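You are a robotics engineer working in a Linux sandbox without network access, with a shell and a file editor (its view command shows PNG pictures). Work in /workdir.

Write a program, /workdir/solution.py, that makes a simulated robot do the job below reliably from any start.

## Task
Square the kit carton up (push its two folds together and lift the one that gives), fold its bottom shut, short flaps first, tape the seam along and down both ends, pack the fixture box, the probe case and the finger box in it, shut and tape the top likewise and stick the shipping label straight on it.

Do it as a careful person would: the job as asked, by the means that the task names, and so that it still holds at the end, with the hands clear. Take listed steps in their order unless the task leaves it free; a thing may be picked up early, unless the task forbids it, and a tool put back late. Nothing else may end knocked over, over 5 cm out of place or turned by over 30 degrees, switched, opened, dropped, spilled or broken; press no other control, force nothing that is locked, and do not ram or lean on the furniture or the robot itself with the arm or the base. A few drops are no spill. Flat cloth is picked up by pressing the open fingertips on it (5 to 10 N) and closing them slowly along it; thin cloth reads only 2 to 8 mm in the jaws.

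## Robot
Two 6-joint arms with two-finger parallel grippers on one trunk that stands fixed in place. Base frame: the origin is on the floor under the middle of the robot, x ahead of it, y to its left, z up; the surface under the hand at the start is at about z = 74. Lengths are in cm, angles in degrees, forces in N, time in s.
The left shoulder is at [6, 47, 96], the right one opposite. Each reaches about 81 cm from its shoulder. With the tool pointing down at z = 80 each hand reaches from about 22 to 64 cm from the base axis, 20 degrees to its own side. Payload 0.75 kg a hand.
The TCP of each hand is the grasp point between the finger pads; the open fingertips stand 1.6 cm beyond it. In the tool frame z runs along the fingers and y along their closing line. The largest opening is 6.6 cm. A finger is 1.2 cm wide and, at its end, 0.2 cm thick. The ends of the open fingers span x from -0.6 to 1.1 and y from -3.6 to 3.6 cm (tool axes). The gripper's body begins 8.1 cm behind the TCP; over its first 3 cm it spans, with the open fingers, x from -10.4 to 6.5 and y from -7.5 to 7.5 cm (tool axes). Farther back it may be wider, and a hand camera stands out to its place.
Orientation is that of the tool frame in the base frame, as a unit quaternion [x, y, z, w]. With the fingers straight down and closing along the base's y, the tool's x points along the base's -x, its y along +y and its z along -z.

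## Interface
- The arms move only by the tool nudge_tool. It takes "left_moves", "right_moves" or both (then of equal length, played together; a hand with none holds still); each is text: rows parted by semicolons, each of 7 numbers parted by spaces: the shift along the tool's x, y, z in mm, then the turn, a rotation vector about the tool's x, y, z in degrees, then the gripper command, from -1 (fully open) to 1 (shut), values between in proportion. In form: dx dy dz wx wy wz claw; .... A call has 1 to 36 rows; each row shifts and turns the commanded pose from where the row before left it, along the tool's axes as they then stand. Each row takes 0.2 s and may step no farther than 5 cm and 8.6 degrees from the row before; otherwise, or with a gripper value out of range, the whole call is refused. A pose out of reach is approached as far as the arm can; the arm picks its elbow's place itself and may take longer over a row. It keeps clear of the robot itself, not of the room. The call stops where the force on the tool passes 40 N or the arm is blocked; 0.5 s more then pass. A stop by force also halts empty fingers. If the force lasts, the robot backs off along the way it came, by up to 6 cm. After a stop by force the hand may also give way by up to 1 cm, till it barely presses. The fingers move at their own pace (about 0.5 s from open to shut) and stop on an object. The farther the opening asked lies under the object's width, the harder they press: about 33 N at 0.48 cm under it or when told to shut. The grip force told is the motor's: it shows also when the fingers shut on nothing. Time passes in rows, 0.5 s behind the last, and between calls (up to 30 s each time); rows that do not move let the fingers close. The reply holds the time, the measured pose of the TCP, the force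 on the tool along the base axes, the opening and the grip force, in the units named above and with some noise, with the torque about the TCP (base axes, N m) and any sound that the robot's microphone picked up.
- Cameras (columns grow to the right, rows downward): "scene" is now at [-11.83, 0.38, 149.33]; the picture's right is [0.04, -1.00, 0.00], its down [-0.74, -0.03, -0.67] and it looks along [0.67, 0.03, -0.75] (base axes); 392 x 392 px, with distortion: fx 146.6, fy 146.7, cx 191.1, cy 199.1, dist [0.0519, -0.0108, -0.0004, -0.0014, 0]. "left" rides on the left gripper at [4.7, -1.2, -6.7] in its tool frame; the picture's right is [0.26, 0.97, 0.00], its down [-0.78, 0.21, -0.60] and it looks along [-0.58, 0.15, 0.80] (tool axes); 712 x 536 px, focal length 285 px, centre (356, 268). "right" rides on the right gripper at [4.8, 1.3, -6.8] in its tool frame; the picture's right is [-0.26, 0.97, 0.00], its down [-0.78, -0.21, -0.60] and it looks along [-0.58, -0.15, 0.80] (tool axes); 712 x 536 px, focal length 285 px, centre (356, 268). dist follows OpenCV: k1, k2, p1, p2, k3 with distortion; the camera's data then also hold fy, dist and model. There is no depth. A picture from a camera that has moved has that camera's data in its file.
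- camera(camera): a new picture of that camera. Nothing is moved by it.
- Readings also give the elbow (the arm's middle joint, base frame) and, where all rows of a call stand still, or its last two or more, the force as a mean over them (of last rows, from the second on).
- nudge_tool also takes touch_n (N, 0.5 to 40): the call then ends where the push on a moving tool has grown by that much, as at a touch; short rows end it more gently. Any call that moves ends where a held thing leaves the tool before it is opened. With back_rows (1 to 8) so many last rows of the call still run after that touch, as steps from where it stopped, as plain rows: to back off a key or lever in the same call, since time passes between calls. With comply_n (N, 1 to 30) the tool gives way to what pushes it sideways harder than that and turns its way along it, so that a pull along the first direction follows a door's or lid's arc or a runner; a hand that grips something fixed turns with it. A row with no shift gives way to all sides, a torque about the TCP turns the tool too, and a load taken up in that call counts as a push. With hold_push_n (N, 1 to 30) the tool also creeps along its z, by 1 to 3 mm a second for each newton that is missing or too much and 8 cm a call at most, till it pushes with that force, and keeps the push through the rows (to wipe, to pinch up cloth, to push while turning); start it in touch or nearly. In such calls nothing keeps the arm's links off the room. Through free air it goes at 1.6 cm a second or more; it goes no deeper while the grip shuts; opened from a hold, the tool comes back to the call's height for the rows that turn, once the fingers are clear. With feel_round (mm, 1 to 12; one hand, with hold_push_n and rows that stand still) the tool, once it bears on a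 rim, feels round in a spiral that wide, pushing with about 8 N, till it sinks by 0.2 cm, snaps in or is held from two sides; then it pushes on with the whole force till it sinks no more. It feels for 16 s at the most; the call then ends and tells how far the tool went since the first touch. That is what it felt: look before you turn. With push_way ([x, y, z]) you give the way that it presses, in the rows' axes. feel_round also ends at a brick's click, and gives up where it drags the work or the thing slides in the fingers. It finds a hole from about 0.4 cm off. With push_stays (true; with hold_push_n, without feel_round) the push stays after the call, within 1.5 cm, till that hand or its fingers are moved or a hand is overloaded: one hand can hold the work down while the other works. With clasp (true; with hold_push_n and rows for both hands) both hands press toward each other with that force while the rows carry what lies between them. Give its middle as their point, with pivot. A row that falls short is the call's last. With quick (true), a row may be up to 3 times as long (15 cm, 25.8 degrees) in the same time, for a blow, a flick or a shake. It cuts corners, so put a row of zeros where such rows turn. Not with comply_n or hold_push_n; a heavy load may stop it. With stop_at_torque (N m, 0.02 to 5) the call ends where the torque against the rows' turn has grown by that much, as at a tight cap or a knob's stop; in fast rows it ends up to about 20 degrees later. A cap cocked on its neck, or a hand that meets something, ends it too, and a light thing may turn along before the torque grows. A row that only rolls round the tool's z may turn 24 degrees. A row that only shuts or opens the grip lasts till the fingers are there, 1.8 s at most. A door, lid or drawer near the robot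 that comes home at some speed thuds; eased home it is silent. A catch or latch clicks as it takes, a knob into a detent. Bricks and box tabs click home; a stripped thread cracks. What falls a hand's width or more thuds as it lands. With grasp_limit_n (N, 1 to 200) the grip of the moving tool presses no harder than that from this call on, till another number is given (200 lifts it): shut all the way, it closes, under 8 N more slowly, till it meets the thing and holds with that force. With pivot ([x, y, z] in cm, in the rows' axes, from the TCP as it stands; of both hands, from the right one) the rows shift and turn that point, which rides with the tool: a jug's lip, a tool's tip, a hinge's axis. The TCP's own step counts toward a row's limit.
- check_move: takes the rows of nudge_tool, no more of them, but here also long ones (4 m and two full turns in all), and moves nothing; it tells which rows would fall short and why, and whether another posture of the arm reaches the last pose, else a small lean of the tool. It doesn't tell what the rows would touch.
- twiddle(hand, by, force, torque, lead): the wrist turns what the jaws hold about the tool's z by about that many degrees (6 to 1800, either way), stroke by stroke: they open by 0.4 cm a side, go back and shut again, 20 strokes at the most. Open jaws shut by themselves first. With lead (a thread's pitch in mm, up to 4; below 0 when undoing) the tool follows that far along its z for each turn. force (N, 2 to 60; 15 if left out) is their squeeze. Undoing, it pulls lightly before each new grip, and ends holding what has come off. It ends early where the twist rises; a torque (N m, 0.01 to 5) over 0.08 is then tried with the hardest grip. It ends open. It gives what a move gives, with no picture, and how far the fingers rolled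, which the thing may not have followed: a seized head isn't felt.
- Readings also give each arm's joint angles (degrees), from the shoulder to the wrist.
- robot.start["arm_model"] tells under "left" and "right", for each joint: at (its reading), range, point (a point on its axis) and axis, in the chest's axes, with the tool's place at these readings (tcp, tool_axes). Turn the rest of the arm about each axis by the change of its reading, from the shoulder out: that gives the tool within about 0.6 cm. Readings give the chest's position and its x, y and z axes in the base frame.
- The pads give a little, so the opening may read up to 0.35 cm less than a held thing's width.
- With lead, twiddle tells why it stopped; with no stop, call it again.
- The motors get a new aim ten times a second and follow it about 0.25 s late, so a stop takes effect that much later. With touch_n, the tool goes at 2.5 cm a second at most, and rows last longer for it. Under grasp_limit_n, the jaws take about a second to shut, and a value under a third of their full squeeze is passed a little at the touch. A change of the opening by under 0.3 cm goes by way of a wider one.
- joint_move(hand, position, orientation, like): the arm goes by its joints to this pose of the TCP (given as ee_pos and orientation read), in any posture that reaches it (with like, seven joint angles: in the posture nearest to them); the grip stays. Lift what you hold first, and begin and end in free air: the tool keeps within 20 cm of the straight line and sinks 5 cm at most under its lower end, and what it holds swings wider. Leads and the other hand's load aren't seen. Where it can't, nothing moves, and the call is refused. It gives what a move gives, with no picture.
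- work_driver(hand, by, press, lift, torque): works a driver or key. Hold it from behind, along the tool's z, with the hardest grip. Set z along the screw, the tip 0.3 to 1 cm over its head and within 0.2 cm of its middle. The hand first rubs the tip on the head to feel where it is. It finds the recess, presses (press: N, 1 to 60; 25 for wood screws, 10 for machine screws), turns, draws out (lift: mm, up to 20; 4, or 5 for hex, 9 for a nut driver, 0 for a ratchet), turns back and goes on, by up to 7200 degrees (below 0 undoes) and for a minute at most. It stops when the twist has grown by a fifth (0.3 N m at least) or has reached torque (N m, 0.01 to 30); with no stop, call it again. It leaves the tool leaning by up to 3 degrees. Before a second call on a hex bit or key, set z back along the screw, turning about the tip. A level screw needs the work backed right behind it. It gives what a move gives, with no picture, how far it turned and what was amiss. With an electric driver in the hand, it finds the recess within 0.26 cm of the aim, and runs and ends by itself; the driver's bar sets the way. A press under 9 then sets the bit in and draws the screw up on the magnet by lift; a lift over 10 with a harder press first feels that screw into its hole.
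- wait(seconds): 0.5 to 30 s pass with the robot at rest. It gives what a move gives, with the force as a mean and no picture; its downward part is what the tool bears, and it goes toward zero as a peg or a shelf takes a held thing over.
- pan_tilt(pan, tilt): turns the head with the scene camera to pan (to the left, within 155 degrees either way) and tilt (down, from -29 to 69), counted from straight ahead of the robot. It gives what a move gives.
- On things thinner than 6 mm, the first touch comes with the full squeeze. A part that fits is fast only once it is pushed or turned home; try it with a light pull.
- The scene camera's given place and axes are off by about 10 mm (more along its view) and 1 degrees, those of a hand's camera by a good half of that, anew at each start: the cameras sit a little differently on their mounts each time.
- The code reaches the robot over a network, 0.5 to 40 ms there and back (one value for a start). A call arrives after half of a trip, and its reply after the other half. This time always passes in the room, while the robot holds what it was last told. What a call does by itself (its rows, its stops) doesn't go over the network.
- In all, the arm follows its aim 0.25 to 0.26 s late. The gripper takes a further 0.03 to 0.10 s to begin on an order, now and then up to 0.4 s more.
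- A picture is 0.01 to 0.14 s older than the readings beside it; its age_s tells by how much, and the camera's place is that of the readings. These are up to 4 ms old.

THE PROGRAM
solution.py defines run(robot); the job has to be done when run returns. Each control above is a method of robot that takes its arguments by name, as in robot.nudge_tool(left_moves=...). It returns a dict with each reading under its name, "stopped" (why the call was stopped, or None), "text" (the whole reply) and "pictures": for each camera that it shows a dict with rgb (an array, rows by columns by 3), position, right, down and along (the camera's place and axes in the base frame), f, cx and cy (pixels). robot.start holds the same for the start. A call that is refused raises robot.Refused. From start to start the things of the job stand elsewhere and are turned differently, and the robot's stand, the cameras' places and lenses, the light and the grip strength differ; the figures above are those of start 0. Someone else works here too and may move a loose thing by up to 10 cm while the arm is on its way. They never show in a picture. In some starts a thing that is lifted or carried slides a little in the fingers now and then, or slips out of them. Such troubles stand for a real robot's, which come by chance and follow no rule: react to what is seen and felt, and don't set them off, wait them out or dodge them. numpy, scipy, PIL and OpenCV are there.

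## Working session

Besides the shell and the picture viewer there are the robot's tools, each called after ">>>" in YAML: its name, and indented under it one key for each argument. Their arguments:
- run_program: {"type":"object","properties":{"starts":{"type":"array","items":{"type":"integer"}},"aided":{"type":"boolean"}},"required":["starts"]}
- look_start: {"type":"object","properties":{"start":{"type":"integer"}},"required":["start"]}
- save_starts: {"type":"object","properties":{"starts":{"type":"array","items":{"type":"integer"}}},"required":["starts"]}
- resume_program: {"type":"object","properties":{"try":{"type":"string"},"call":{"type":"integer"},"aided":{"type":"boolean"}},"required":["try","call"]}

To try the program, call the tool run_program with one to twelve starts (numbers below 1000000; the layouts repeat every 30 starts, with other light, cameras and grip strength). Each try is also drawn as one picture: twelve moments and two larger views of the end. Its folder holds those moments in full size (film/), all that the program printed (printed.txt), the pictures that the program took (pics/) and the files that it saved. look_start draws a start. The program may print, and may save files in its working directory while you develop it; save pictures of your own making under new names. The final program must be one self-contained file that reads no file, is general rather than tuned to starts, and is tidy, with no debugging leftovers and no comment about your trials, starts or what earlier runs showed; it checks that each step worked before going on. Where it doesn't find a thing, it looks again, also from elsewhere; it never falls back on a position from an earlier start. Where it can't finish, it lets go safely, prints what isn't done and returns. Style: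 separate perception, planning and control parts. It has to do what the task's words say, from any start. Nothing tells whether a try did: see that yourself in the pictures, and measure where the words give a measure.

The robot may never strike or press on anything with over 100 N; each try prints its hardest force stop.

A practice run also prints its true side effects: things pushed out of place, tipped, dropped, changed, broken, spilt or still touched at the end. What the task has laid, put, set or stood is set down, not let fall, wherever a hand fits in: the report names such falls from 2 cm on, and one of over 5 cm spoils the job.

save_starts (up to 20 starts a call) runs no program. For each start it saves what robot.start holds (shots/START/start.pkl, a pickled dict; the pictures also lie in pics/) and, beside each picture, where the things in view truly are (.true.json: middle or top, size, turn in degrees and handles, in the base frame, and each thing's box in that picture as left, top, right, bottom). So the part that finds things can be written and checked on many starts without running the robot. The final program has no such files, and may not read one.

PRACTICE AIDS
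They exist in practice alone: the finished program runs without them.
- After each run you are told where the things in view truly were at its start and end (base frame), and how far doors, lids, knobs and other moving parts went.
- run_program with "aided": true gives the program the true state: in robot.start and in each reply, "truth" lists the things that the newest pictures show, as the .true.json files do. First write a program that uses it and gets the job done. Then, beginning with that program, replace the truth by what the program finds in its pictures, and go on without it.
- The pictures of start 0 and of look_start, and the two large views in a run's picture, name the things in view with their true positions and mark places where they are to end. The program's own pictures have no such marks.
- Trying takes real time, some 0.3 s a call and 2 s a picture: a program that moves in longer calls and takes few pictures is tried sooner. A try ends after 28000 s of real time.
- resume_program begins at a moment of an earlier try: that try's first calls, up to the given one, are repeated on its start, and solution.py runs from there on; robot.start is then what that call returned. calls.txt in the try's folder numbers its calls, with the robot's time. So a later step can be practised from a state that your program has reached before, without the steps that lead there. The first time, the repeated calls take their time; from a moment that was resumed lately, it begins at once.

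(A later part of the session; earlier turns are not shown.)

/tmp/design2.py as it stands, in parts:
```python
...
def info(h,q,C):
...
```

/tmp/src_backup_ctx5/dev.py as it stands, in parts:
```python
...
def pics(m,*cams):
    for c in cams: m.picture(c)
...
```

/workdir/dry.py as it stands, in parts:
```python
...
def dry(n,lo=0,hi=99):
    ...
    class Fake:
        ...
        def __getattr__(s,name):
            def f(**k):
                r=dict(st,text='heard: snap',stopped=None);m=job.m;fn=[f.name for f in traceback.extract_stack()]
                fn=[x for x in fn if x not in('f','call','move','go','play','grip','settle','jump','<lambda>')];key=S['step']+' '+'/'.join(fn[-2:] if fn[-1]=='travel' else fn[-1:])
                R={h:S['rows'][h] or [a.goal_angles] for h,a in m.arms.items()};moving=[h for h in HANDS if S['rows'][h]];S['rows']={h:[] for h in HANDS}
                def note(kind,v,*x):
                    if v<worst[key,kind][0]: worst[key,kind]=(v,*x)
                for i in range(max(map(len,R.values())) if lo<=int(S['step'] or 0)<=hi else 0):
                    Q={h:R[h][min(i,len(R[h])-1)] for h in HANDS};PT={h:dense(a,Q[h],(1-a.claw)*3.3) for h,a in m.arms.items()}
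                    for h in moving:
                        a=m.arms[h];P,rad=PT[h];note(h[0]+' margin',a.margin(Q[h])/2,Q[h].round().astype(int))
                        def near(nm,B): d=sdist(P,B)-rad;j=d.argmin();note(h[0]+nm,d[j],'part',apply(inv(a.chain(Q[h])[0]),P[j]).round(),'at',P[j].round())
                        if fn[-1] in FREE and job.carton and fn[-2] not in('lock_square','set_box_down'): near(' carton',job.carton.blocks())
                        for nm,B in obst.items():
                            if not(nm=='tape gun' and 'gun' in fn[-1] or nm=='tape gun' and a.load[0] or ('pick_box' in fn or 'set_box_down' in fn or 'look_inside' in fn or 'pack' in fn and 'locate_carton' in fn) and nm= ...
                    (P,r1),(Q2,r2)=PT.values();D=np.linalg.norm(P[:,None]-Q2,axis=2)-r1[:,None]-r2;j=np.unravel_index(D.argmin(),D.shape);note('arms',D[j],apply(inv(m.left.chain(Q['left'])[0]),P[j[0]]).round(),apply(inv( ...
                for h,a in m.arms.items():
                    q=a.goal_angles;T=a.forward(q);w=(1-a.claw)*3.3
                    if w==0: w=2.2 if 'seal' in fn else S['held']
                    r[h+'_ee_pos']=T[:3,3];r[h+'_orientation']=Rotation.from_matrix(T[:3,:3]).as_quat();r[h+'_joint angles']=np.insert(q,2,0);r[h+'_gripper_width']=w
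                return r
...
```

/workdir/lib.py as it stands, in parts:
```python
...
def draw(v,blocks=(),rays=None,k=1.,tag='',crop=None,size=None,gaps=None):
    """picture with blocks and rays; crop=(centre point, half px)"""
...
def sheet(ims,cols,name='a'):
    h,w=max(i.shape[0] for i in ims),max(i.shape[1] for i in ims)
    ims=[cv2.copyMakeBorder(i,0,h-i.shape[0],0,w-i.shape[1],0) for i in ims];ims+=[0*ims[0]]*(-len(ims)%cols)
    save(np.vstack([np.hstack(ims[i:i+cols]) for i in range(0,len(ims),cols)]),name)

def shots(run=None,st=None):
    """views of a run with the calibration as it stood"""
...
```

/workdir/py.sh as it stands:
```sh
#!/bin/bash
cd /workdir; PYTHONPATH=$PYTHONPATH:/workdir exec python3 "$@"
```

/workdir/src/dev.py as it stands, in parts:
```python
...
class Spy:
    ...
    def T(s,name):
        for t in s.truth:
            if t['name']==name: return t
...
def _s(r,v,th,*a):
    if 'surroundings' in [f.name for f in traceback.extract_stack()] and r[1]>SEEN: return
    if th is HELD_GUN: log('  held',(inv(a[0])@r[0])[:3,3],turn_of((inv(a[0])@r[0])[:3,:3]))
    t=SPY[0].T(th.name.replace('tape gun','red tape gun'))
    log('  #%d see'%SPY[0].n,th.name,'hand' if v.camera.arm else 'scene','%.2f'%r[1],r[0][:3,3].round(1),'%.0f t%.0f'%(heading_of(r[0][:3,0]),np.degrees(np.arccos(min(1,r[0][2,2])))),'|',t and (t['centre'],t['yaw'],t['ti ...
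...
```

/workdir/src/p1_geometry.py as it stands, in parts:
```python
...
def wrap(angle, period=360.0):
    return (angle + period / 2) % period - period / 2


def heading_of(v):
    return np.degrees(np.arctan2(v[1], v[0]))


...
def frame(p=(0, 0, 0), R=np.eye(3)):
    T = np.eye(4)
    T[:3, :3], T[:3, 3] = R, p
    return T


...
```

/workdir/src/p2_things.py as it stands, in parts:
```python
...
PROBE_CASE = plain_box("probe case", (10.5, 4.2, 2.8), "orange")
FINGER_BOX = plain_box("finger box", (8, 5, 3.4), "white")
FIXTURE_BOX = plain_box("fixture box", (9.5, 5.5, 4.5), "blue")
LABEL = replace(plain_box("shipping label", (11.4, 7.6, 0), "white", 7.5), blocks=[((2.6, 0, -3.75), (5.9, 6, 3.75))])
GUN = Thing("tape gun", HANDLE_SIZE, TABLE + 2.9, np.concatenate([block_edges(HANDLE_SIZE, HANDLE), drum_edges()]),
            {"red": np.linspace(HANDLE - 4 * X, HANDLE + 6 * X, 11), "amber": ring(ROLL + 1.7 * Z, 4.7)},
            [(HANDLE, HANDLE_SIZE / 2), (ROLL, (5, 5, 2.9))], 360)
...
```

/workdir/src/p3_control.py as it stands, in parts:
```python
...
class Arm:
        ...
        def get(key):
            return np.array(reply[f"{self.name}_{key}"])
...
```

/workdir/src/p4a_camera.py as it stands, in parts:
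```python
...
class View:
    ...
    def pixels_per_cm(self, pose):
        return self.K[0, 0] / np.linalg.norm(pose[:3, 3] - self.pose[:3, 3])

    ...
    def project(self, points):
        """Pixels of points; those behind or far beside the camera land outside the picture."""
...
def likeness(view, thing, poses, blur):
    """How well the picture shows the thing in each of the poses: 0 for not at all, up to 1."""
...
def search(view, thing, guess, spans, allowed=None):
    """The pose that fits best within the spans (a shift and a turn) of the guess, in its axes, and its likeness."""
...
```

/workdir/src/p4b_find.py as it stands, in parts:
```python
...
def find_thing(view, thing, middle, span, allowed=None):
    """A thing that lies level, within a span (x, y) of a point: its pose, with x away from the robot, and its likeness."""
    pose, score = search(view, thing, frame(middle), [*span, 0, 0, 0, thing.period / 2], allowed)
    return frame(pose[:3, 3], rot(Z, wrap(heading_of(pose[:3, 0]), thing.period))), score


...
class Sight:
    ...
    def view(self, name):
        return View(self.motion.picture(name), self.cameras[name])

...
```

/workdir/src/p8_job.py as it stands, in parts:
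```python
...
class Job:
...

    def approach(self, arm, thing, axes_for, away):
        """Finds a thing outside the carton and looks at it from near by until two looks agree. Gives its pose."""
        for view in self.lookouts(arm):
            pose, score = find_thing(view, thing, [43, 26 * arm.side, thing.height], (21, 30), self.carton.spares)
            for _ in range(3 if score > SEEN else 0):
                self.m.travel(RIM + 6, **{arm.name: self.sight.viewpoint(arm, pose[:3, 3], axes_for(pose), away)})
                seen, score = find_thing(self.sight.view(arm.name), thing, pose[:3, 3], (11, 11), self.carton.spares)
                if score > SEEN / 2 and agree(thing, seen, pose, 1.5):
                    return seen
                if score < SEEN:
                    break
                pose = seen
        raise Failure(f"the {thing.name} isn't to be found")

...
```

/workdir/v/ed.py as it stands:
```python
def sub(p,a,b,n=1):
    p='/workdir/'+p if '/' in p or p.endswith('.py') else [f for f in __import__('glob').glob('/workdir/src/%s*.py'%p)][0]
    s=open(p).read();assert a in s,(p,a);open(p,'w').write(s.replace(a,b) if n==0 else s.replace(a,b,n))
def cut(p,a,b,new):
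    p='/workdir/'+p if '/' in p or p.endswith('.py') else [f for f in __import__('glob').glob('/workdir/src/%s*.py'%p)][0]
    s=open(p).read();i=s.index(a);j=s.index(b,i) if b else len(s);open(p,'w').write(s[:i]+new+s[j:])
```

View /workdir/runs/074_start7/film.png

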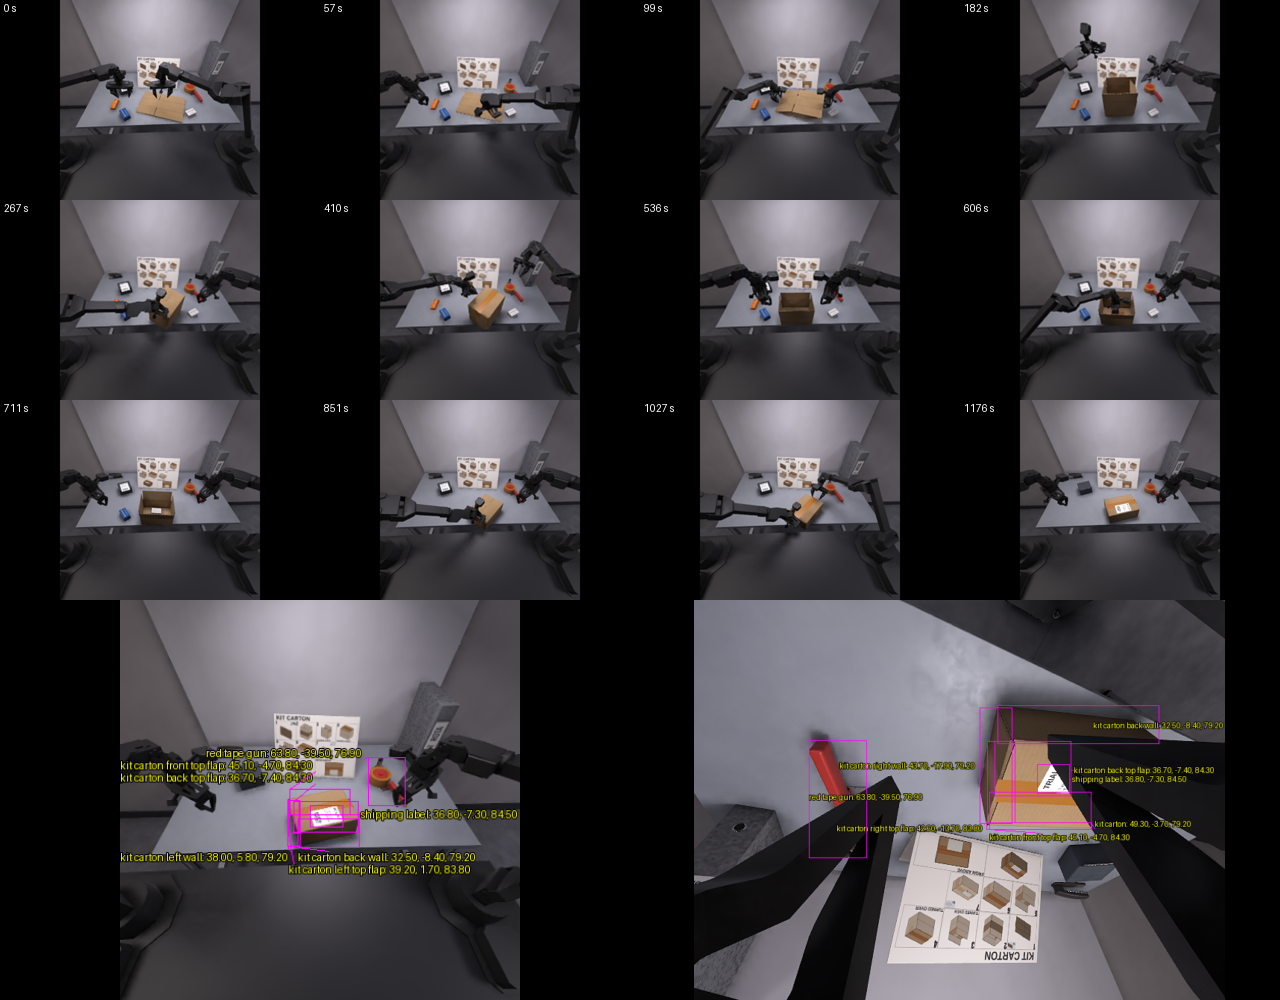

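```bash
cd /workdir && cat src/p4a_camera.py; cat runs/074_start12/printed.txt; tail -n 3 runs/074_start12/calls.txt | cut -c1-200; ls runs/074_start12; free -m
```

```text
# ======================================================================================
# Perception: cameras, colours and outlines
# ======================================================================================


class Camera:
    """What is learnt about a camera: its true place on its mount and the colour that it gives the grey table."""

    def __init__(self, picture, arm=None):
        self.arm, self.mount, self.grey = arm, np.eye(4), np.ones(3)
        view = View(picture, self)
        self.seat = inv(arm.reading) @ view.given if arm else None  # its pose in the tool frame
        table = view.unrolled(on_table(46, 0), 16, 44, 1).reshape(-1, 3)
        tint = np.log((table[:, 0] + 1) / (table[:, 2] + 1))
        self.grey = np.median(table[(tint > -0.4) & (tint < 0.16) & (table.mean(1) > 64)], axis=0)


class View:
    """A picture together with the camera that took it."""

    def __init__(self, picture, camera):
        self.camera = camera
        self.colour = ((np.asarray(picture["rgb"]) + 4.0) / camera.grey).astype(np.float32)
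        self.K = np.array([[picture["f"], 0, picture["cx"]], [0, picture.get("fy", picture["f"]), picture["cy"]],
                           [0, 0, 1]])
        self.lens = np.array(picture.get("dist", np.zeros(5)), float)
        axes = np.array([picture["right"], picture["down"], picture["along"]]).T
        self.given = frame(picture["position"], Rotation.from_matrix(axes).as_matrix())
        self.motors = camera.arm and camera.arm.motors
        self.place()

    def place(self):
        """Works out the camera's true pose from the calibration."""
        arm = self.camera.arm
        self.pose = (arm.correction(self.motors) if arm else np.eye(4)) @ self.given @ self.camera.mount

    def pixels_per_cm(self, pose):
        return self.K[0, 0] / np.linalg.norm(pose[:3, 3] - self.pose[:3, 3])

    def rays(self, pixels):
        """Unit directions, in the camera's axes."""
        flat = cv2.undistortPoints(np.asarray(pixels, float).reshape(-1, 1, 2), self.K, self.lens)[:, 0]
        rays = np.c_[flat, np.ones(len(flat))]
        return rays / np.linalg.norm(rays, axis=1, keepdims=True)

    def looks_past(self, x, rays):
        """Whether rays pass that x before they meet the table."""
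        eye, rays = self.pose[:3, 3], rays @ self.pose[:3, :3].T
        return rays[:, 0] * (eye[2] - TABLE) > -rays[:, 2] * (x - eye[0])

    def project(self, points):
        """Pixels of points; those behind or far beside the camera land outside the picture."""
        local = apply(inv(self.pose), points)
        ahead = local[..., 2] > 0.4 * np.linalg.norm(local[..., :2], axis=-1)
        x, y = np.moveaxis(local[..., :2] / np.where(ahead, local[..., 2], np.inf)[..., None], -1, 0)
        (k1, k2, p1, p2, k3), r2 = self.lens, x * x + y * y
        swell = 1 + r2 * (k1 + r2 * (k2 + r2 * k3))
        bent = np.stack([x * swell + 2 * p1 * x * y + p2 * (r2 + 2 * x * x),
                         y * swell + 2 * p2 * x * y + p1 * (r2 + 2 * y * y)], -1)
        return np.where(ahead[..., None], bent * np.diag(self.K)[:2] + self.K[:2, 2], -1000.0)

    def unrolled(self, plane, half_x, half_y, per_cm):
        """The picture as it lies on the xy plane of a pose; columns run along x and rows along y."""
        xs, ys = np.meshgrid(*[np.arange(-round(h * per_cm), round(h * per_cm) + 1) / per_cm for h in (half_x, half_y)])
        return sample(self.colour, self.project(apply(plane, np.stack([xs, ys, 0 * xs], -1))))


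def sample(image, pixels):
    """An image's values at a table of pixels; zero outside."""
    return cv2.remap(image, pixels.astype(np.float32), None, cv2.INTER_LINEAR)


def paint(colour, name):
    """Where an image, balanced on the table's grey, shows a colour."""
    red, green, blue = np.moveaxis(np.log(cv2.GaussianBlur(colour, (0, 0), 0.7) + 1e-3), -1, 0)
    warm, yellow, value = red - green, green - blue, np.exp(np.maximum(np.maximum(red, green), blue))
    amber = (warm > 0.27) & (yellow > 0.55)
    if name == "white":
        around = np.where(value < 0.5, 1, value)[::6, ::6]
        around = cv2.medianBlur((100 * around.clip(0, 2.5)).astype(np.uint8), 2 * (len(value) ** 2 // 20000) + 1) / 100
        return (value > 1.1 * cv2.resize(around, value.shape[::-1])) & (abs(warm + yellow) < 0.3)
    return {"card": (warm + yellow > 0.3) & (yellow > 0.15) & (warm > 0.08) & (warm < 0.42) & ~amber & (value > 0.15),
            "amber": amber & (warm < 0.6) & (value > 0.15),
            "red": (warm > 0.5) & (yellow < 0.35) & (value > 0.2),
            "orange": (warm > 0.34) & (yellow > 0.2) & (value > 0.2),
            "blue": (warm + yellow < -0.4) & (value > 0.2),
            "black": (value < 0.42) & (abs(warm + yellow) < 0.25)}[name]


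def morph(mask, operation, size):
    return cv2.morphologyEx(mask.astype(np.uint8), operation, cv2.getStructuringElement(cv2.MORPH_ELLIPSE, (size, size)))


def outline_gaps(blocks, view, rays):
    """By how many pixels rays pass outside the outline of the blocks."""
    poses, halves = map(np.array, zip(*blocks))
    poses = inv(view.pose) @ poses
    eye = -np.einsum("nji,nj->ni", poses[:, :3, :3], poses[:, :3, 3])
    bounding = (eye @ SIDE_A.T > halves @ abs(SIDE_A).T) != (eye @ SIDE_B.T > halves @ abs(SIDE_B).T)
    normals = np.cross((SIDE_A + SIDE_B) * halves[:, None] - eye[:, None], np.cross(SIDE_A, SIDE_B))
    normals *= np.sign((normals * (SIDE_A + SIDE_B)).sum(-1, keepdims=True)) / np.linalg.norm(normals, axis=-1, keepdims=True)
    gaps = np.einsum("nij,nej->nei", poses[:, :3, :3], normals) @ rays.T
    return view.K[0, 0] * np.where(bounding[..., None], gaps, -1).max(1).min(0)


def outline_rays(view, mask, blocks, leeway):
    """Rays to the rim of those patches of a warm colour that lie within some pixels of the blocks.

    Stretches where the robot or the picture's border cuts a patch off are left out.
    """
    grain = 2 * round(view.K[0, 0] / 100) + 1
    count, labels = cv2.connectedComponents(morph(mask, cv2.MORPH_OPEN, 3))
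    rows, columns = np.nonzero(labels[::2, ::2])
    if not len(rows):
        return np.zeros((0, 3))
    chosen = slice(None, None, len(rows) // 3000 + 1)
    near = outline_gaps(blocks, view, view.rays(2 * np.c_[columns, rows][chosen])) < leeway
    owners = labels[::2, ::2][rows, columns][chosen]
    sizes, shares = np.bincount(labels.ravel()), np.bincount(owners, near, count) / (np.bincount(owners, None, count) + 0.5)
    patch = morph(((shares > 0.6) & (sizes > 0.03 * sizes[shares > 0.6].sum()))[labels], cv2.MORPH_CLOSE, grain)
    rims = cv2.findContours(patch, cv2.RETR_EXTERNAL, cv2.CHAIN_APPROX_NONE)[0]
    hidden = np.pad(morph(paint(view.colour, "black"), cv2.MORPH_OPEN, grain)[1:-1, 1:-1], 1, constant_values=1)
    hidden = morph(hidden, cv2.MORPH_DILATE, grain + 4)
    points = np.array([p for rim in rims for p in rim[::grain // 2 + 1, 0] if not hidden[p[1], p[0]]])
    if len(points) < 8:
        return np.zeros((0, 3))
    soft = cv2.GaussianBlur(patch.astype(np.float32), (0, 0), 2)
    outward = -np.stack([cv2.Sobel(soft, -1, *way)[points[:, 1], points[:, 0]] for way in ((1, 0), (0, 1))], -1)
    outward /= np.linalg.norm(outward, axis=1, keepdims=True) + 1e-9
    steps = np.arange(-2.5, 3.01, 0.5)
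    warmth = sample(view.colour[..., 0] - view.colour[..., 2], points[:, None] + steps[:, None] * outward[:, None])
    fall = np.maximum(warmth[:, :-1] - warmth[:, 1:], 1e-6) ** 2
    return view.rays(points + outward * (fall @ (steps[1:] - 0.25) / fall.sum(1))[:, None])


def fit(gaps, spreads, first=None, scales=(20, 8, 3, 1)):
    """The numbers, near zero by their spreads, that close the gaps (in pixels); gaps that won't close are ignored."""
    numbers, spreads = np.zeros(len(spreads)) if first is None else first, np.asarray(spreads, float)
    for scale in scales:
        def errors(x):
            gap = gaps(x) / scale
            return np.r_[0.3 * np.sign(gap) * np.sqrt(np.log1p(gap * gap)), x / spreads]
        numbers = least_squares(errors, numbers, x_scale=spreads, ftol=2e-3, max_nfev=15).x
    return numbers


def likeness(view, thing, poses, blur):
    """How well the picture shows the thing in each of the poses: 0 for not at all, up to 1."""
    def pixels(points):
        return view.project(np.einsum("nij,kj->nki", poses[:, :3, :3], points) + poses[:, None, :3, 3])
    tint = np.ones(len(poses))
    for colour, spots in thing.spots.items():
        mask = cv2.GaussianBlur(paint(view.colour, colour).astype(np.float32), (0, 0), blur)
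        shares = np.concatenate([sample(mask, part).mean(1) for part in np.array_split(pixels(spots), len(poses) // 30000 + 1)])
        tint *= np.minimum(1, shares / 0.5)
    likely = np.argsort(-tint)[:12000]
    scores, poses = np.zeros(len(poses)), poses[likely]
    eye = np.einsum("nji,nj->ni", poses[:, :3, :3], view.pose[:3, 3] - poses[:, :3, 3])
    facing = (np.einsum("nek,efk->nef", eye[:, None] - thing.edges[:, 0], thing.edges[:, 2:]) > 0).any(-1)
    first, last = pixels(thing.edges[:, 0])[:, :, None], pixels(thing.edges[:, 1])[:, :, None]
    length = np.linalg.norm(last - first, axis=-1, keepdims=True) + 1e-6
    points = first + np.linspace(0, 1, 6)[:, None] * (last - first)
    across = blur * (last - first) @ [[0, 1], [-1, 0]] / length
    image = np.log(cv2.GaussianBlur(view.colour, (0, 0), 0.6 * blur) + 0.25)
    inner, outer = (sample(image, (points + side * across).reshape(len(poses), -1, 2)) for side in (-1, 1))
    change = (inner - outer) * (inner * outer != 0)
    change = np.linalg.norm(change.reshape(len(poses), -1, 3, 2, 3).mean(3), axis=-1)
    weights = facing * np.linalg.norm(thing.edges[:, 1] - thing.edges[:, 0], axis=1)
    scores[likely] = tint[likely] * ((change / (change + 0.12)).mean(2) * weights).sum(1) / weights.sum(1)
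    return scores


def search(view, thing, guess, spans, allowed=None):
    """The pose that fits best within the spans (a shift and a turn) of the guess, in its axes, and its likeness."""
    spans, step = np.array(spans, float), min(0.7, max(spans[:3]) / 6)
    sizes = np.repeat([1, 110 / thing.size[0]], 3)
    for _ in range(4):
        counts = np.ceil(spans / (step * sizes))
        grid = np.stack(np.meshgrid(*[np.linspace(-s, s, int(2 * n + 1)) for s, n in zip(spans, counts)]), -1).reshape(-1, 6)
        poses = np.tile(guess, (len(grid), 1, 1))
        poses[:, :3, 3] += grid[:, :3] @ guess[:3, :3].T
        poses[:, :3, :3] = guess[:3, :3] @ Rotation.from_rotvec(grid[:, 3:], degrees=True).as_matrix()
        poses = poses if allowed is None else poses[allowed(poses[:, :3, 3])]
        scores = likeness(view, thing, poses, max(1.0, 0.6 * step * view.pixels_per_cm(guess)))
        guess, spans, step = poses[scores.argmax()], np.minimum(spans, 2 * step * sizes), step / 2.2
    return guess, scores.max()


Trying to pack the probe case: the probe case doesn't lie in its place.
Trying to pack the probe case: the probe case isn't in the jaws.
374 684.5 s nudge_tool
375 685.2 s nudge_tool
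376 685.3 s camera
calls.txt
ck_0.pkl
ck_1.pkl
ck_2.pkl
ck_3.pkl
ck_4.pkl
ck_5.pkl
ck_6.pkl
ck_7.pkl
ck_8.pkl
ck_t.pkl
film
film.png
log.txt
pics
printed.txt
solution.py
               total        used        free      shared  buff/cache   available
Mem:            3984         328        3598          13         278        3655
Swap:              0           0           0
```

```bash
cd /workdir && for r in 074_start0 074_start7; do sed -n '/STEP 8/,/STEP 11/p' runs/$r/log.txt | grep -E "hand|inside|fit 2" | cut -c1-130 | sed 's/ t3 sh.*|/ |/; s/bb=.*\[/[/'; done
```

```text
  #274 see probe case hand 0.44 [48.7 27.4 75.4] -80 t0 | ([48.6, 27.9, 75.4], -80.0, 0)
  #279 see probe case hand 0.52 [48.1 28.2 75.4] -79 t0 | ([48.6, 27.9, 75.4], -80.0, 0)
  #299 fit 2 0.97 (36.6 -2.5) -5.6 | [37.  -2.6 79.2]
  #306 see probe case hand 0.62 [33.8 -1.4 76.2] 87 t0 | ([34.5, -1.5, 76.1], -95.0, 0)
  inside probe case 0.62 [-2.9  0.8  2.2] 93 | true (array([-2.6,  0.8,  2.1]), -89.0, 0)
  #315 fit 2 0.98 (36.6 -2.4) -5.7 | [37.  -2.6 79.2]
  #326 see probe case hand 0.62 [33.8 -1.4 76.2] -93 t0 | ([34.5, -1.5, 76.1], -95.0, 0)
  inside probe case 0.62 [-2.8  0.7  2.2] 93 | true (array([-2.6,  0.8,  2.1]), -89.0, 0)
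  #330 see probe case hand 0.60 [34.  -1.7 76.2] 84 t0 | ([34.5, -1.5, 76.1], -95.0, 0)
  #346 fit 2 0.98 (36.6 -2.4) -5.6 | [37.  -2.6 79.2]
  #356 see probe case hand 0.62 [33.8 -2.  76.2] 88 t0 | ([34.4, -2.2, 76.1], -95.0, 0)
  inside probe case 0.62 [-2.9  0.1  2.2] 94 | true (array([-2.6,  0.1,  2.1]), -89.0, 0)
  #369 see finger box hand 0.75 [ 35.3 -29.7  75.7] -82 t0 | ([35.8, -29.9, 75.7], -81.0, 0)
  #375 see finger box hand 0.65 [ 35.3 -29.7  75.7] -81 t0 | ([35.8, -29.9, 75.7], -81.0, 0)
  #392 fit 2 0.98 (36.6 -2.5) -5.7 | [37.  -2.6 79.2]
  #400 see finger box hand 0.83 [39.7 -2.8 76.5] 83 t0 | ([40.2, -3.1, 76.4], 83.0, 0)
  inside finger box 0.83 [ 3.2 -0.   2.5] 89 | true (array([ 3.3, -0.2,  2.4]), 89.0, 0)
  #415 see fixture box hand 0.71 [36.9 27.3 76.2] 18 t0 | ([37.5, 27.2, 76.2], -162.0, 0)
  #420 see fixture box hand 0.58 [37.  27.3 76.2] 18 t0 | ([37.5, 27.2, 76.2], -162.0, 0)
  #439 fit 2 0.97 (36.6 -2.4) -5.7 | [37.  -2.6 79
  #448 see fixture box hand 0.76 [39.  -2.5 80.4] -6 t0 | ([39.4, -2.7, 80.4], 174.0, 0)
  inside fixture box 0.76 [2.4 0.1 6.5] -0 | true (array([2.4, 0.2, 6.4]), 180.0, 0)
  #296 see probe case hand 0.71 [49.7 35.  75.4] -8 t0 | ([49.2, 35.2, 75.4], 172.0, 0)
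  #301 see probe case hand 0.62 [49.9 35.  75.4] -8 t0 | ([49.2, 35.2, 75.4], 172.0, 0)
  #322 fit 2 1.00 (36.8 -2.5) -5.5 | [36.6 -2.4 79.2]
  #330 see probe case hand 0.70 [34.  -2.6 76.2] 84 t0 | ([33.7, -2.4, 76.1], 85.0, 0)
  inside probe case 0.70 [-2.8 -0.3  2.2] 90 | true (array([-2.8, -0.2,  2.1]), 90.0, 0)
  #347 see finger box hand 0.71 [ 37.4 -33.5  75.7] -63 t0 | ([37.3, -33.5, 75.7], -62.0, 0)
  #352 see finger box hand 0.57 [ 37.4 -33.5  75.7] -62 t0 | ([37.3, -33.5, 75.7], -62.0, 0)
  #373 fit 2 1.00 (36.8 -2.6) -5.6 | [36.6 -2.4 79.2]
  #382 see finger box hand 0.80 [39.7 -2.4 76.5] 86 t0 | ([39.5, -2.2, 76.3], 86.0, 3)
  inside finger box 0.80 [2.9 0.4 2.5] 91 | true (array([2.9, 0.5, 2.3]), 91.0, 3)
  #404 see fixture box hand 0.81 [37.8 23.9 76.2] 34 t0 | ([37.4, 24.1, 76.2], 35.0, 0)
  #410 see fixture box hand 0.55 [37.8 24.  76.2] 34 t0 | ([37.4, 24.1, 76.2], 35.0, 0)
  #430 fit 2 1.00 (36.8 -2.5) -5.6 | [36.6 -2.4 79.2]
  #438 see fixture box hand 0.81 [38.8 -3.1 80.4] -8 t0 | ([38.6, -3.0, 80.2], -6.0, 3)
  inside fixture box 0.81 [ 2.1 -0.4  6.5] -2 | true (array([ 2.1, -0.4,  6.2]), -1.0, 3)
```

```bash
cd /workdir && cat lib.py | head -70; ls runs/074_start12/pics | tail -n 8; ls runs/074_start12/film
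```

```text
import glob,pickle,json,time,sys
for f in sorted(glob.glob('/workdir/src/p[0-9]*.py')): exec(compile(open(f).read(),f,'exec'),globals())
np.set_printoptions(precision=2,suppress=True,linewidth=200)
DQ0=dict(right=[-1.67,0.03,-0.07,3.68,1.2,0.72],left=[0,0.89,-1.31,-0.74,2.22,-0.14])
CAM0=dict(right=[0.08,0.02,-0.12,0.2,0.53,0.62],left=[-0.39,0.36,-1.55,-0.11,0.26,0.12])
def start(n=0): return pickle.load(open('/workdir/shots/%d/start.pkl'%n,'rb'))
def last(): 
    import os;return max(glob.glob('/workdir/runs/*/'),key=os.path.getmtime).rstrip('/')
def views(run,st=None,cal=None):
    """cal: {name:(offset,mount)}"""
    st=st or start(0);A={h:Arm(h,st) for h in HANDS};o=[]
    C={n:Camera(st['pictures'][n],A.get(n)) for n in ('scene',)+HANDS}
    if cal is None: cal={h:(DQ0[h],twist(CAM0[h])) for h in HANDS}
    for n,(dq,mt,*ln) in cal.items():
        C[n].mount=mt
        if n in A: A[n].offset=np.array(dq);A[n].lean=ln[0] if ln else np.eye(4)
    for p in pickle.load(open(run+'/pics.pkl','rb')):
        a=A.get(p['cam'])
        if a: a.motors=p['motors'][p['cam']]
        v=View(p['pic'],C[p['cam']]);v.info=p;v.rgb=np.asarray(p['pic']['rgb']);v.T={t['name']:t for t in p['truth']};o.append(v)
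    return o
def data(n,cal={}):
    r='/workdir/runs/057_start%d'%n;return views(r,pickle.load(open(r+'/start.pkl','rb')),cal)
def grid(im,hx,hy,k):
    im=im[::-1].copy()
    for x in range(-int(hx),int(hx)+1):
        c=int(round((x+hx)*k));im[::4,c]=(0,255,255) if x%5==0 else (0,110,110)
        if x%5==0: cv2.putText(im,str(x),(c+2,12),0,.45,(255,255,0),1)
    for y in range(-int(hy),int(hy)+1):
        r=int(round((hy-y)*k));im[r,::4]=(0,255,255) if y%5==0 else (0,110,110)
        if y%5==0: cv2.putText(im,str(y),(2,r-2),0,.45,(255,255,0),1)
    return im
def save(im,name='a'): cv2.imwrite('/workdir/v/%s.png'%name,np.ascontiguousarray(im[...,::-1]))
def gamma(im,g=.7): return (255*(im/255.)**g).astype(np.uint8)
def u8(c): return np.clip(140*np.maximum(c,0)**.8,0,255).astype(np.uint8)
def truth(n):
    D={}
    for f in glob.glob('/workdir/shots/%d/pics/*.true.json'%n):
        d=json.load(open(f));D.update({t['name']:t for t in (d if isinstance(d,list) else d['things'])})
    return D
def draw(v,blocks=(),rays=None,k=1.,tag='',crop=None,size=None,gaps=None):
    """picture with blocks and rays; crop=(centre point, half px)"""
    im=u8(v.colour);o=np.zeros(2)
    if crop is not None:
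        c=v.project(crop[0]);h=crop[1];k=size/2/h;o=c-h
        im=cv2.warpAffine(im,np.array([[k,0,-k*o[0]+(k-1)/2],[0,k,-k*o[1]+(k-1)/2]]),(size,size),flags=cv2.INTER_LINEAR)
    else: im=cv2.resize(im,None,fx=k,fy=k,interpolation=cv2.INTER_AREA if k<1 else cv2.INTER_LINEAR)
    px=lambda p:((p-o+.5)*k-.5)
    for T,h in blocks:
        for a,b in zip(SIDE_A,SIDE_B):
            P=v.project(apply(T,((a+b)+np.linspace(-1,1,8)[:,None]*np.cross(a,b))*h));P=P[P[:,0]!=-1000]
            if len(P)>1: cv2.polylines(im,[np.clip(px(P)*16,-1e6,1e6).astype(np.int32)],False,(0,230,0),1,cv2.LINE_AA,4)
    if rays is not None and len(rays):
        for i,p in enumerate(px(v.project(apply(v.pose,rays*20)))):
            cv2.circle(im,tuple(int(t) for t in p.round()),1,(255,0,0) if gaps is None or abs(gaps[i])>1.5 else (0,80,255),-1)
    if v.camera.arm and v.pose[2,1]>0: im=im[::-1,::-1].copy()
    cv2.putText(im,str(tag),(3,14),0,.5,(255,255,0),1);return im
def sheet(ims,cols,name='a'):
    h,w=max(i.shape[0] for i in ims),max(i.shape[1] for i in ims)
    ims=[cv2.copyMakeBorder(i,0,h-i.shape[0],0,w-i.shape[1],0) for i in ims];ims+=[0*ims[0]]*(-len(ims)%cols)
    save(np.vstack([np.hstack(ims[i:i+cols]) for i in range(0,len(ims),cols)]),name)

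def shots(run=None,st=None):
    """views of a run with the calibration as it stood"""
    run=run or last();st=st or start(int(run.split('start')[-1])%30);o=[]
    for p in pickle.load(open(run+'/pics.pkl','rb')):
        c=Camera.__new__(Camera);c.arm=Arm(p['cam'],st) if p['cam'] in HANDS else None
        c.grey,c.mount=p['cal'][:2]
        if c.arm: c.arm.offset,c.arm.lean=p['cal'][2:];c.arm.motors=p['motors'][p['cam']]
        pic=dict(p['pic']);pic['rgb']=cv2.imdecode(pic['rgb'],1)
404_left.json
404_left.png
405_right.json
405_right.png
412_scene.json
412_scene.png
416_left.json
416_left.png
00_0s.png
01_43s.png
02_79s.png
03_115s.png
04_164s.png
05_226s.png
06_277s.png
07_399s.png
08_493s.png
09_562s.png
10_627s.png
11_685s.png
```

```bash
cd /workdir && cat > t.py <<'E'
from lib import *
ims=[]
for run,ns in (('runs/074_start0',(274,279,306,330)),):
    V={v.info['n']:v for v in shots(run)}
    for n in ns:
        v=V[n];t=v.T['probe case'];P,s=find_thing(v,PROBE_CASE,t['centre'],(4,4))
        ims.append(draw(v,[(P,PROBE_CASE.size/2)],crop=(P[:3,3],1.0*8*v.pixels_per_cm(P)),size=330,tag='%d %.2f'%(n,s)))
sheet(ims,4)
E
./py.sh t.py
```

```text
(no output)
```

View /workdir/v/a.png

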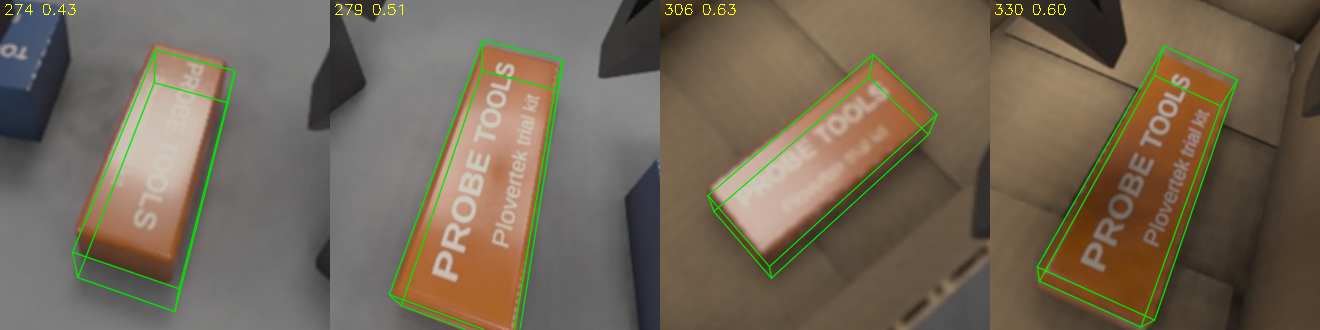

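```bash
cd /workdir && cat > e.py <<'E'
from ed import *
sub('p4a','''def likeness(view, thing, poses, blur):
    """How well the picture shows the thing in each of the poses: 0 for not at all, up to 1."""''','''def likeness(view, thing, poses, blur, coloured):
    """How well the picture shows the thing, with that share of it in its colour, in each of the poses: from 0 to 1."""''')
sub('p4a','np.minimum(1, shares / 0.5)','np.minimum(1, shares / coloured)')
cut('p4a','def search(view','\n\n\n','''def search(view, thing, guess, spans, allowed=None, coloured=0.5):
    """The pose that fits best within the spans (a shift and a turn) of the guess, in its axes, and its likeness."""
    spans, step = np.array(spans, float), min(0.7, max(spans[:3]) / 6)
    sizes = np.repeat([1, 110 / thing.size[0]], 3)
    while np.prod(2 * np.ceil(spans / (step * sizes)) + 1) > MOST_POSES:
        step *= 1.1
    for _ in range(4):
        counts = np.ceil(spans / (step * sizes))
        grid = np.stack(np.meshgrid(*[np.linspace(-s, s, int(2 * n + 1)) for s, n in zip(spans, counts)]), -1).reshape(-1, 6)
        poses = np.tile(guess, (len(grid), 1, 1))
        poses[:, :3, 3] += grid[:, :3] @ guess[:3, :3].T
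        poses[:, :3, :3] = guess[:3, :3] @ Rotation.from_rotvec(grid[:, 3:], degrees=True).as_matrix()
        poses = poses if allowed is None else poses[allowed(poses[:, :3, 3])]
        scores = likeness(view, thing, poses, max(1.0, 0.6 * step * view.pixels_per_cm(guess)), coloured)
        guess, spans, step = poses[scores.argmax()], np.minimum(spans, 2 * step * sizes), step / 2.2
    return guess, scores.max()''')
E
cat v/ed.py; cat > t.py <<'E'
from lib import *
import numpy as np
for name,span,th in (('sur',(24,52),GUN),('sur',(24,52),PROBE_CASE),('look',(21,30),GUN),('look',(21,30),FINGER_BOX),('near',(11,11),GUN)):
    spans=np.array([*span,0,0,0,th.period/2]);sizes=np.repeat([1,110/th.size[0]],3);print(name,th.name,np.prod(2*np.ceil(spans/(.7*sizes))+1))
E
./py.sh t.py
```

```text
def sub(p,a,b,n=1):
    p='/workdir/'+p if '/' in p or p.endswith('.py') else [f for f in __import__('glob').glob('/workdir/src/%s*.py'%p)][0]
    s=open(p).read();assert a in s,(p,a);open(p,'w').write(s.replace(a,b) if n==0 else s.replace(a,b,n))
def cut(p,a,b,new):
    p='/workdir/'+p if '/' in p or p.endswith('.py') else [f for f in __import__('glob').glob('/workdir/src/%s*.py'%p)][0]
    s=open(p).read();i=s.index(a);j=s.index(b,i) if b else len(s);open(p,'w').write(s[:i]+new+s[j:])
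sur tape gun 653981.0
sur probe case 289467.0
look tape gun 334341.0
look finger box 115101.0
near tape gun 66429.0
```

```bash
cd /workdir && cat >> e.py <<'E'
sub('p4a','\n\nclass Camera:','\nMOST_POSES = 350000  # that a search tries at once\n\n\nclass Camera:')
sub('p4b','''    pose, score = search(view, thing, frame(middle), [*span, 0, 0, 0, thing.period / 2], allowed)
    return frame(''','''    pose, score = search(view, thing, frame(middle), [*span, 0, 0, 0, thing.period / 2], allowed)
    pose = search(view, thing, pose, [1.2, 1.2, 0, 0, 0, 6], coloured=0.2)[0]  # by its edges, which glare doesn't shift
    return frame(''')
E
PYTHONPATH=v python3 e.py && cat > t.py <<'E'
from lib import *
for run in sorted(glob.glob('runs/07[24]*'))+['runs/069_start1']:
    if not glob.glob(run+'/pics.pkl'): continue
    for v in shots(run):
        if not v.camera.arm or not ({'approach','confirm','look_inside'}&set(v.info['by'])): continue
        best=None
        for th in (PROBE_CASE,FINGER_BOX,FIXTURE_BOX,LABEL,GUN):
            t=v.T.get(th.name.replace('tape gun','red tape gun'))
            if t:
                d=np.linalg.norm(v.project(np.array(t['centre']))-[356,200])
                if best is None or d<best[0]: best=d,th,t
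        if best is None: continue
        d,th,t=best
        if th is GUN: continue
        P,s=search(v,th,frame(t['centre']),[4,4,0,0,0,90]);Q,s2=find_thing(v,th,t['centre'],(4,4))
        if np.linalg.norm(P[:3,3]-Q[:3,3])>.12: print(run[5:],v.info['n'],th.name,v.info['by'][-1],'%.2f'%s,(P[:2,3]-t['centre'][:2]).round(1),(Q[:2,3]-t['centre'][:2]).round(1),'%.0f %.0f'%(wrap(heading_of(P[:3,0])-t['yaw'],180),wrap(heading_of(Q[:3,0])-t['yaw'],180)))
E
./py.sh t.py
```

```text
072_start12 276 probe case approach 0.62 [0.1 0.1] [ 0.3 -0.5] 1 -0
074_start0 274 probe case approach 0.43 [ 0.1 -0.5] [-0.5  0.2] 0 1
074_start0 279 probe case confirm 0.51 [-0.5  0.2] [-0.5  0.1] 1 1
074_start0 306 probe case look_inside 0.63 [-0.7  0.1] [-0.4  0.1] 3 0
074_start0 326 probe case look_inside 0.63 [-0.7  0.1] [-0.5  0.1] 2 1
074_start0 356 probe case look_inside 0.62 [-0.6  0.1] [-0.4  0.2] 4 1
074_start0 448 probe case look_inside 0.59 [-0.4 -0.4] [-0.3  0.1] -10 0
074_start7 148 finger box approach 0.00 [-5.8 -1.5] [-6.4  1. ] -58 -74
```

```bash
cd /workdir && cat > e.py <<'E'
from ed import *
# search with its own polish
cut('p4a','def search(view','\n\n\n','''def search(view, thing, guess, spans, allowed=None):
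    """The pose that fits best within the spans (a shift and a turn) of the guess, in its axes, and its likeness.

    The last passes go mainly by the thing's edges, as glare can hide much of its colour.
    """
    def best(guess, spans, step, coloured):
        counts = np.ceil(spans / (step * sizes))
        grid = np.stack(np.meshgrid(*[np.linspace(-s, s, int(2 * n + 1)) for s, n in zip(spans, counts)]), -1).reshape(-1, 6)
        poses = np.tile(guess, (len(grid), 1, 1))
        poses[:, :3, 3] += grid[:, :3] @ guess[:3, :3].T
        poses[:, :3, :3] = guess[:3, :3] @ Rotation.from_rotvec(grid[:, 3:], degrees=True).as_matrix()
        poses = poses if allowed is None else poses[allowed(poses[:, :3, 3])]
        scores = likeness(view, thing, poses, max(1.0, 0.6 * step * view.pixels_per_cm(guess)), coloured)
        return poses[scores.argmax()], scores.max()
    spans, sizes = np.array(spans, float), np.repeat([1, 110 / thing.size[0]], 3)
    for coloured in (0.5, 0.2):
        near, step = spans, min(0.7, max(spans[:3]) / 6)
        while np.prod(2 * np.ceil(near / (step * sizes)) + 1) > MOST_POSES:
            step *= 1.1
        for _ in range(4):
            guess, found = best(guess, near, step, coloured)
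            near, step = np.minimum(near, 2 * step * sizes), step / 2.2
        spans, score = np.minimum(spans, [1.2, 1.2, 1.2, 6, 6, 6]), found if coloured == 0.5 else score
    return guess, score''')
E
sed -n '/^def search/,$p' src/p4a_camera.py | cat -A | tail -n 4 | cut -c1-60
```

```text
        guess, spans, step = poses[scores.argmax()], np.mini
    return guess, scores.max()$
$
$
```

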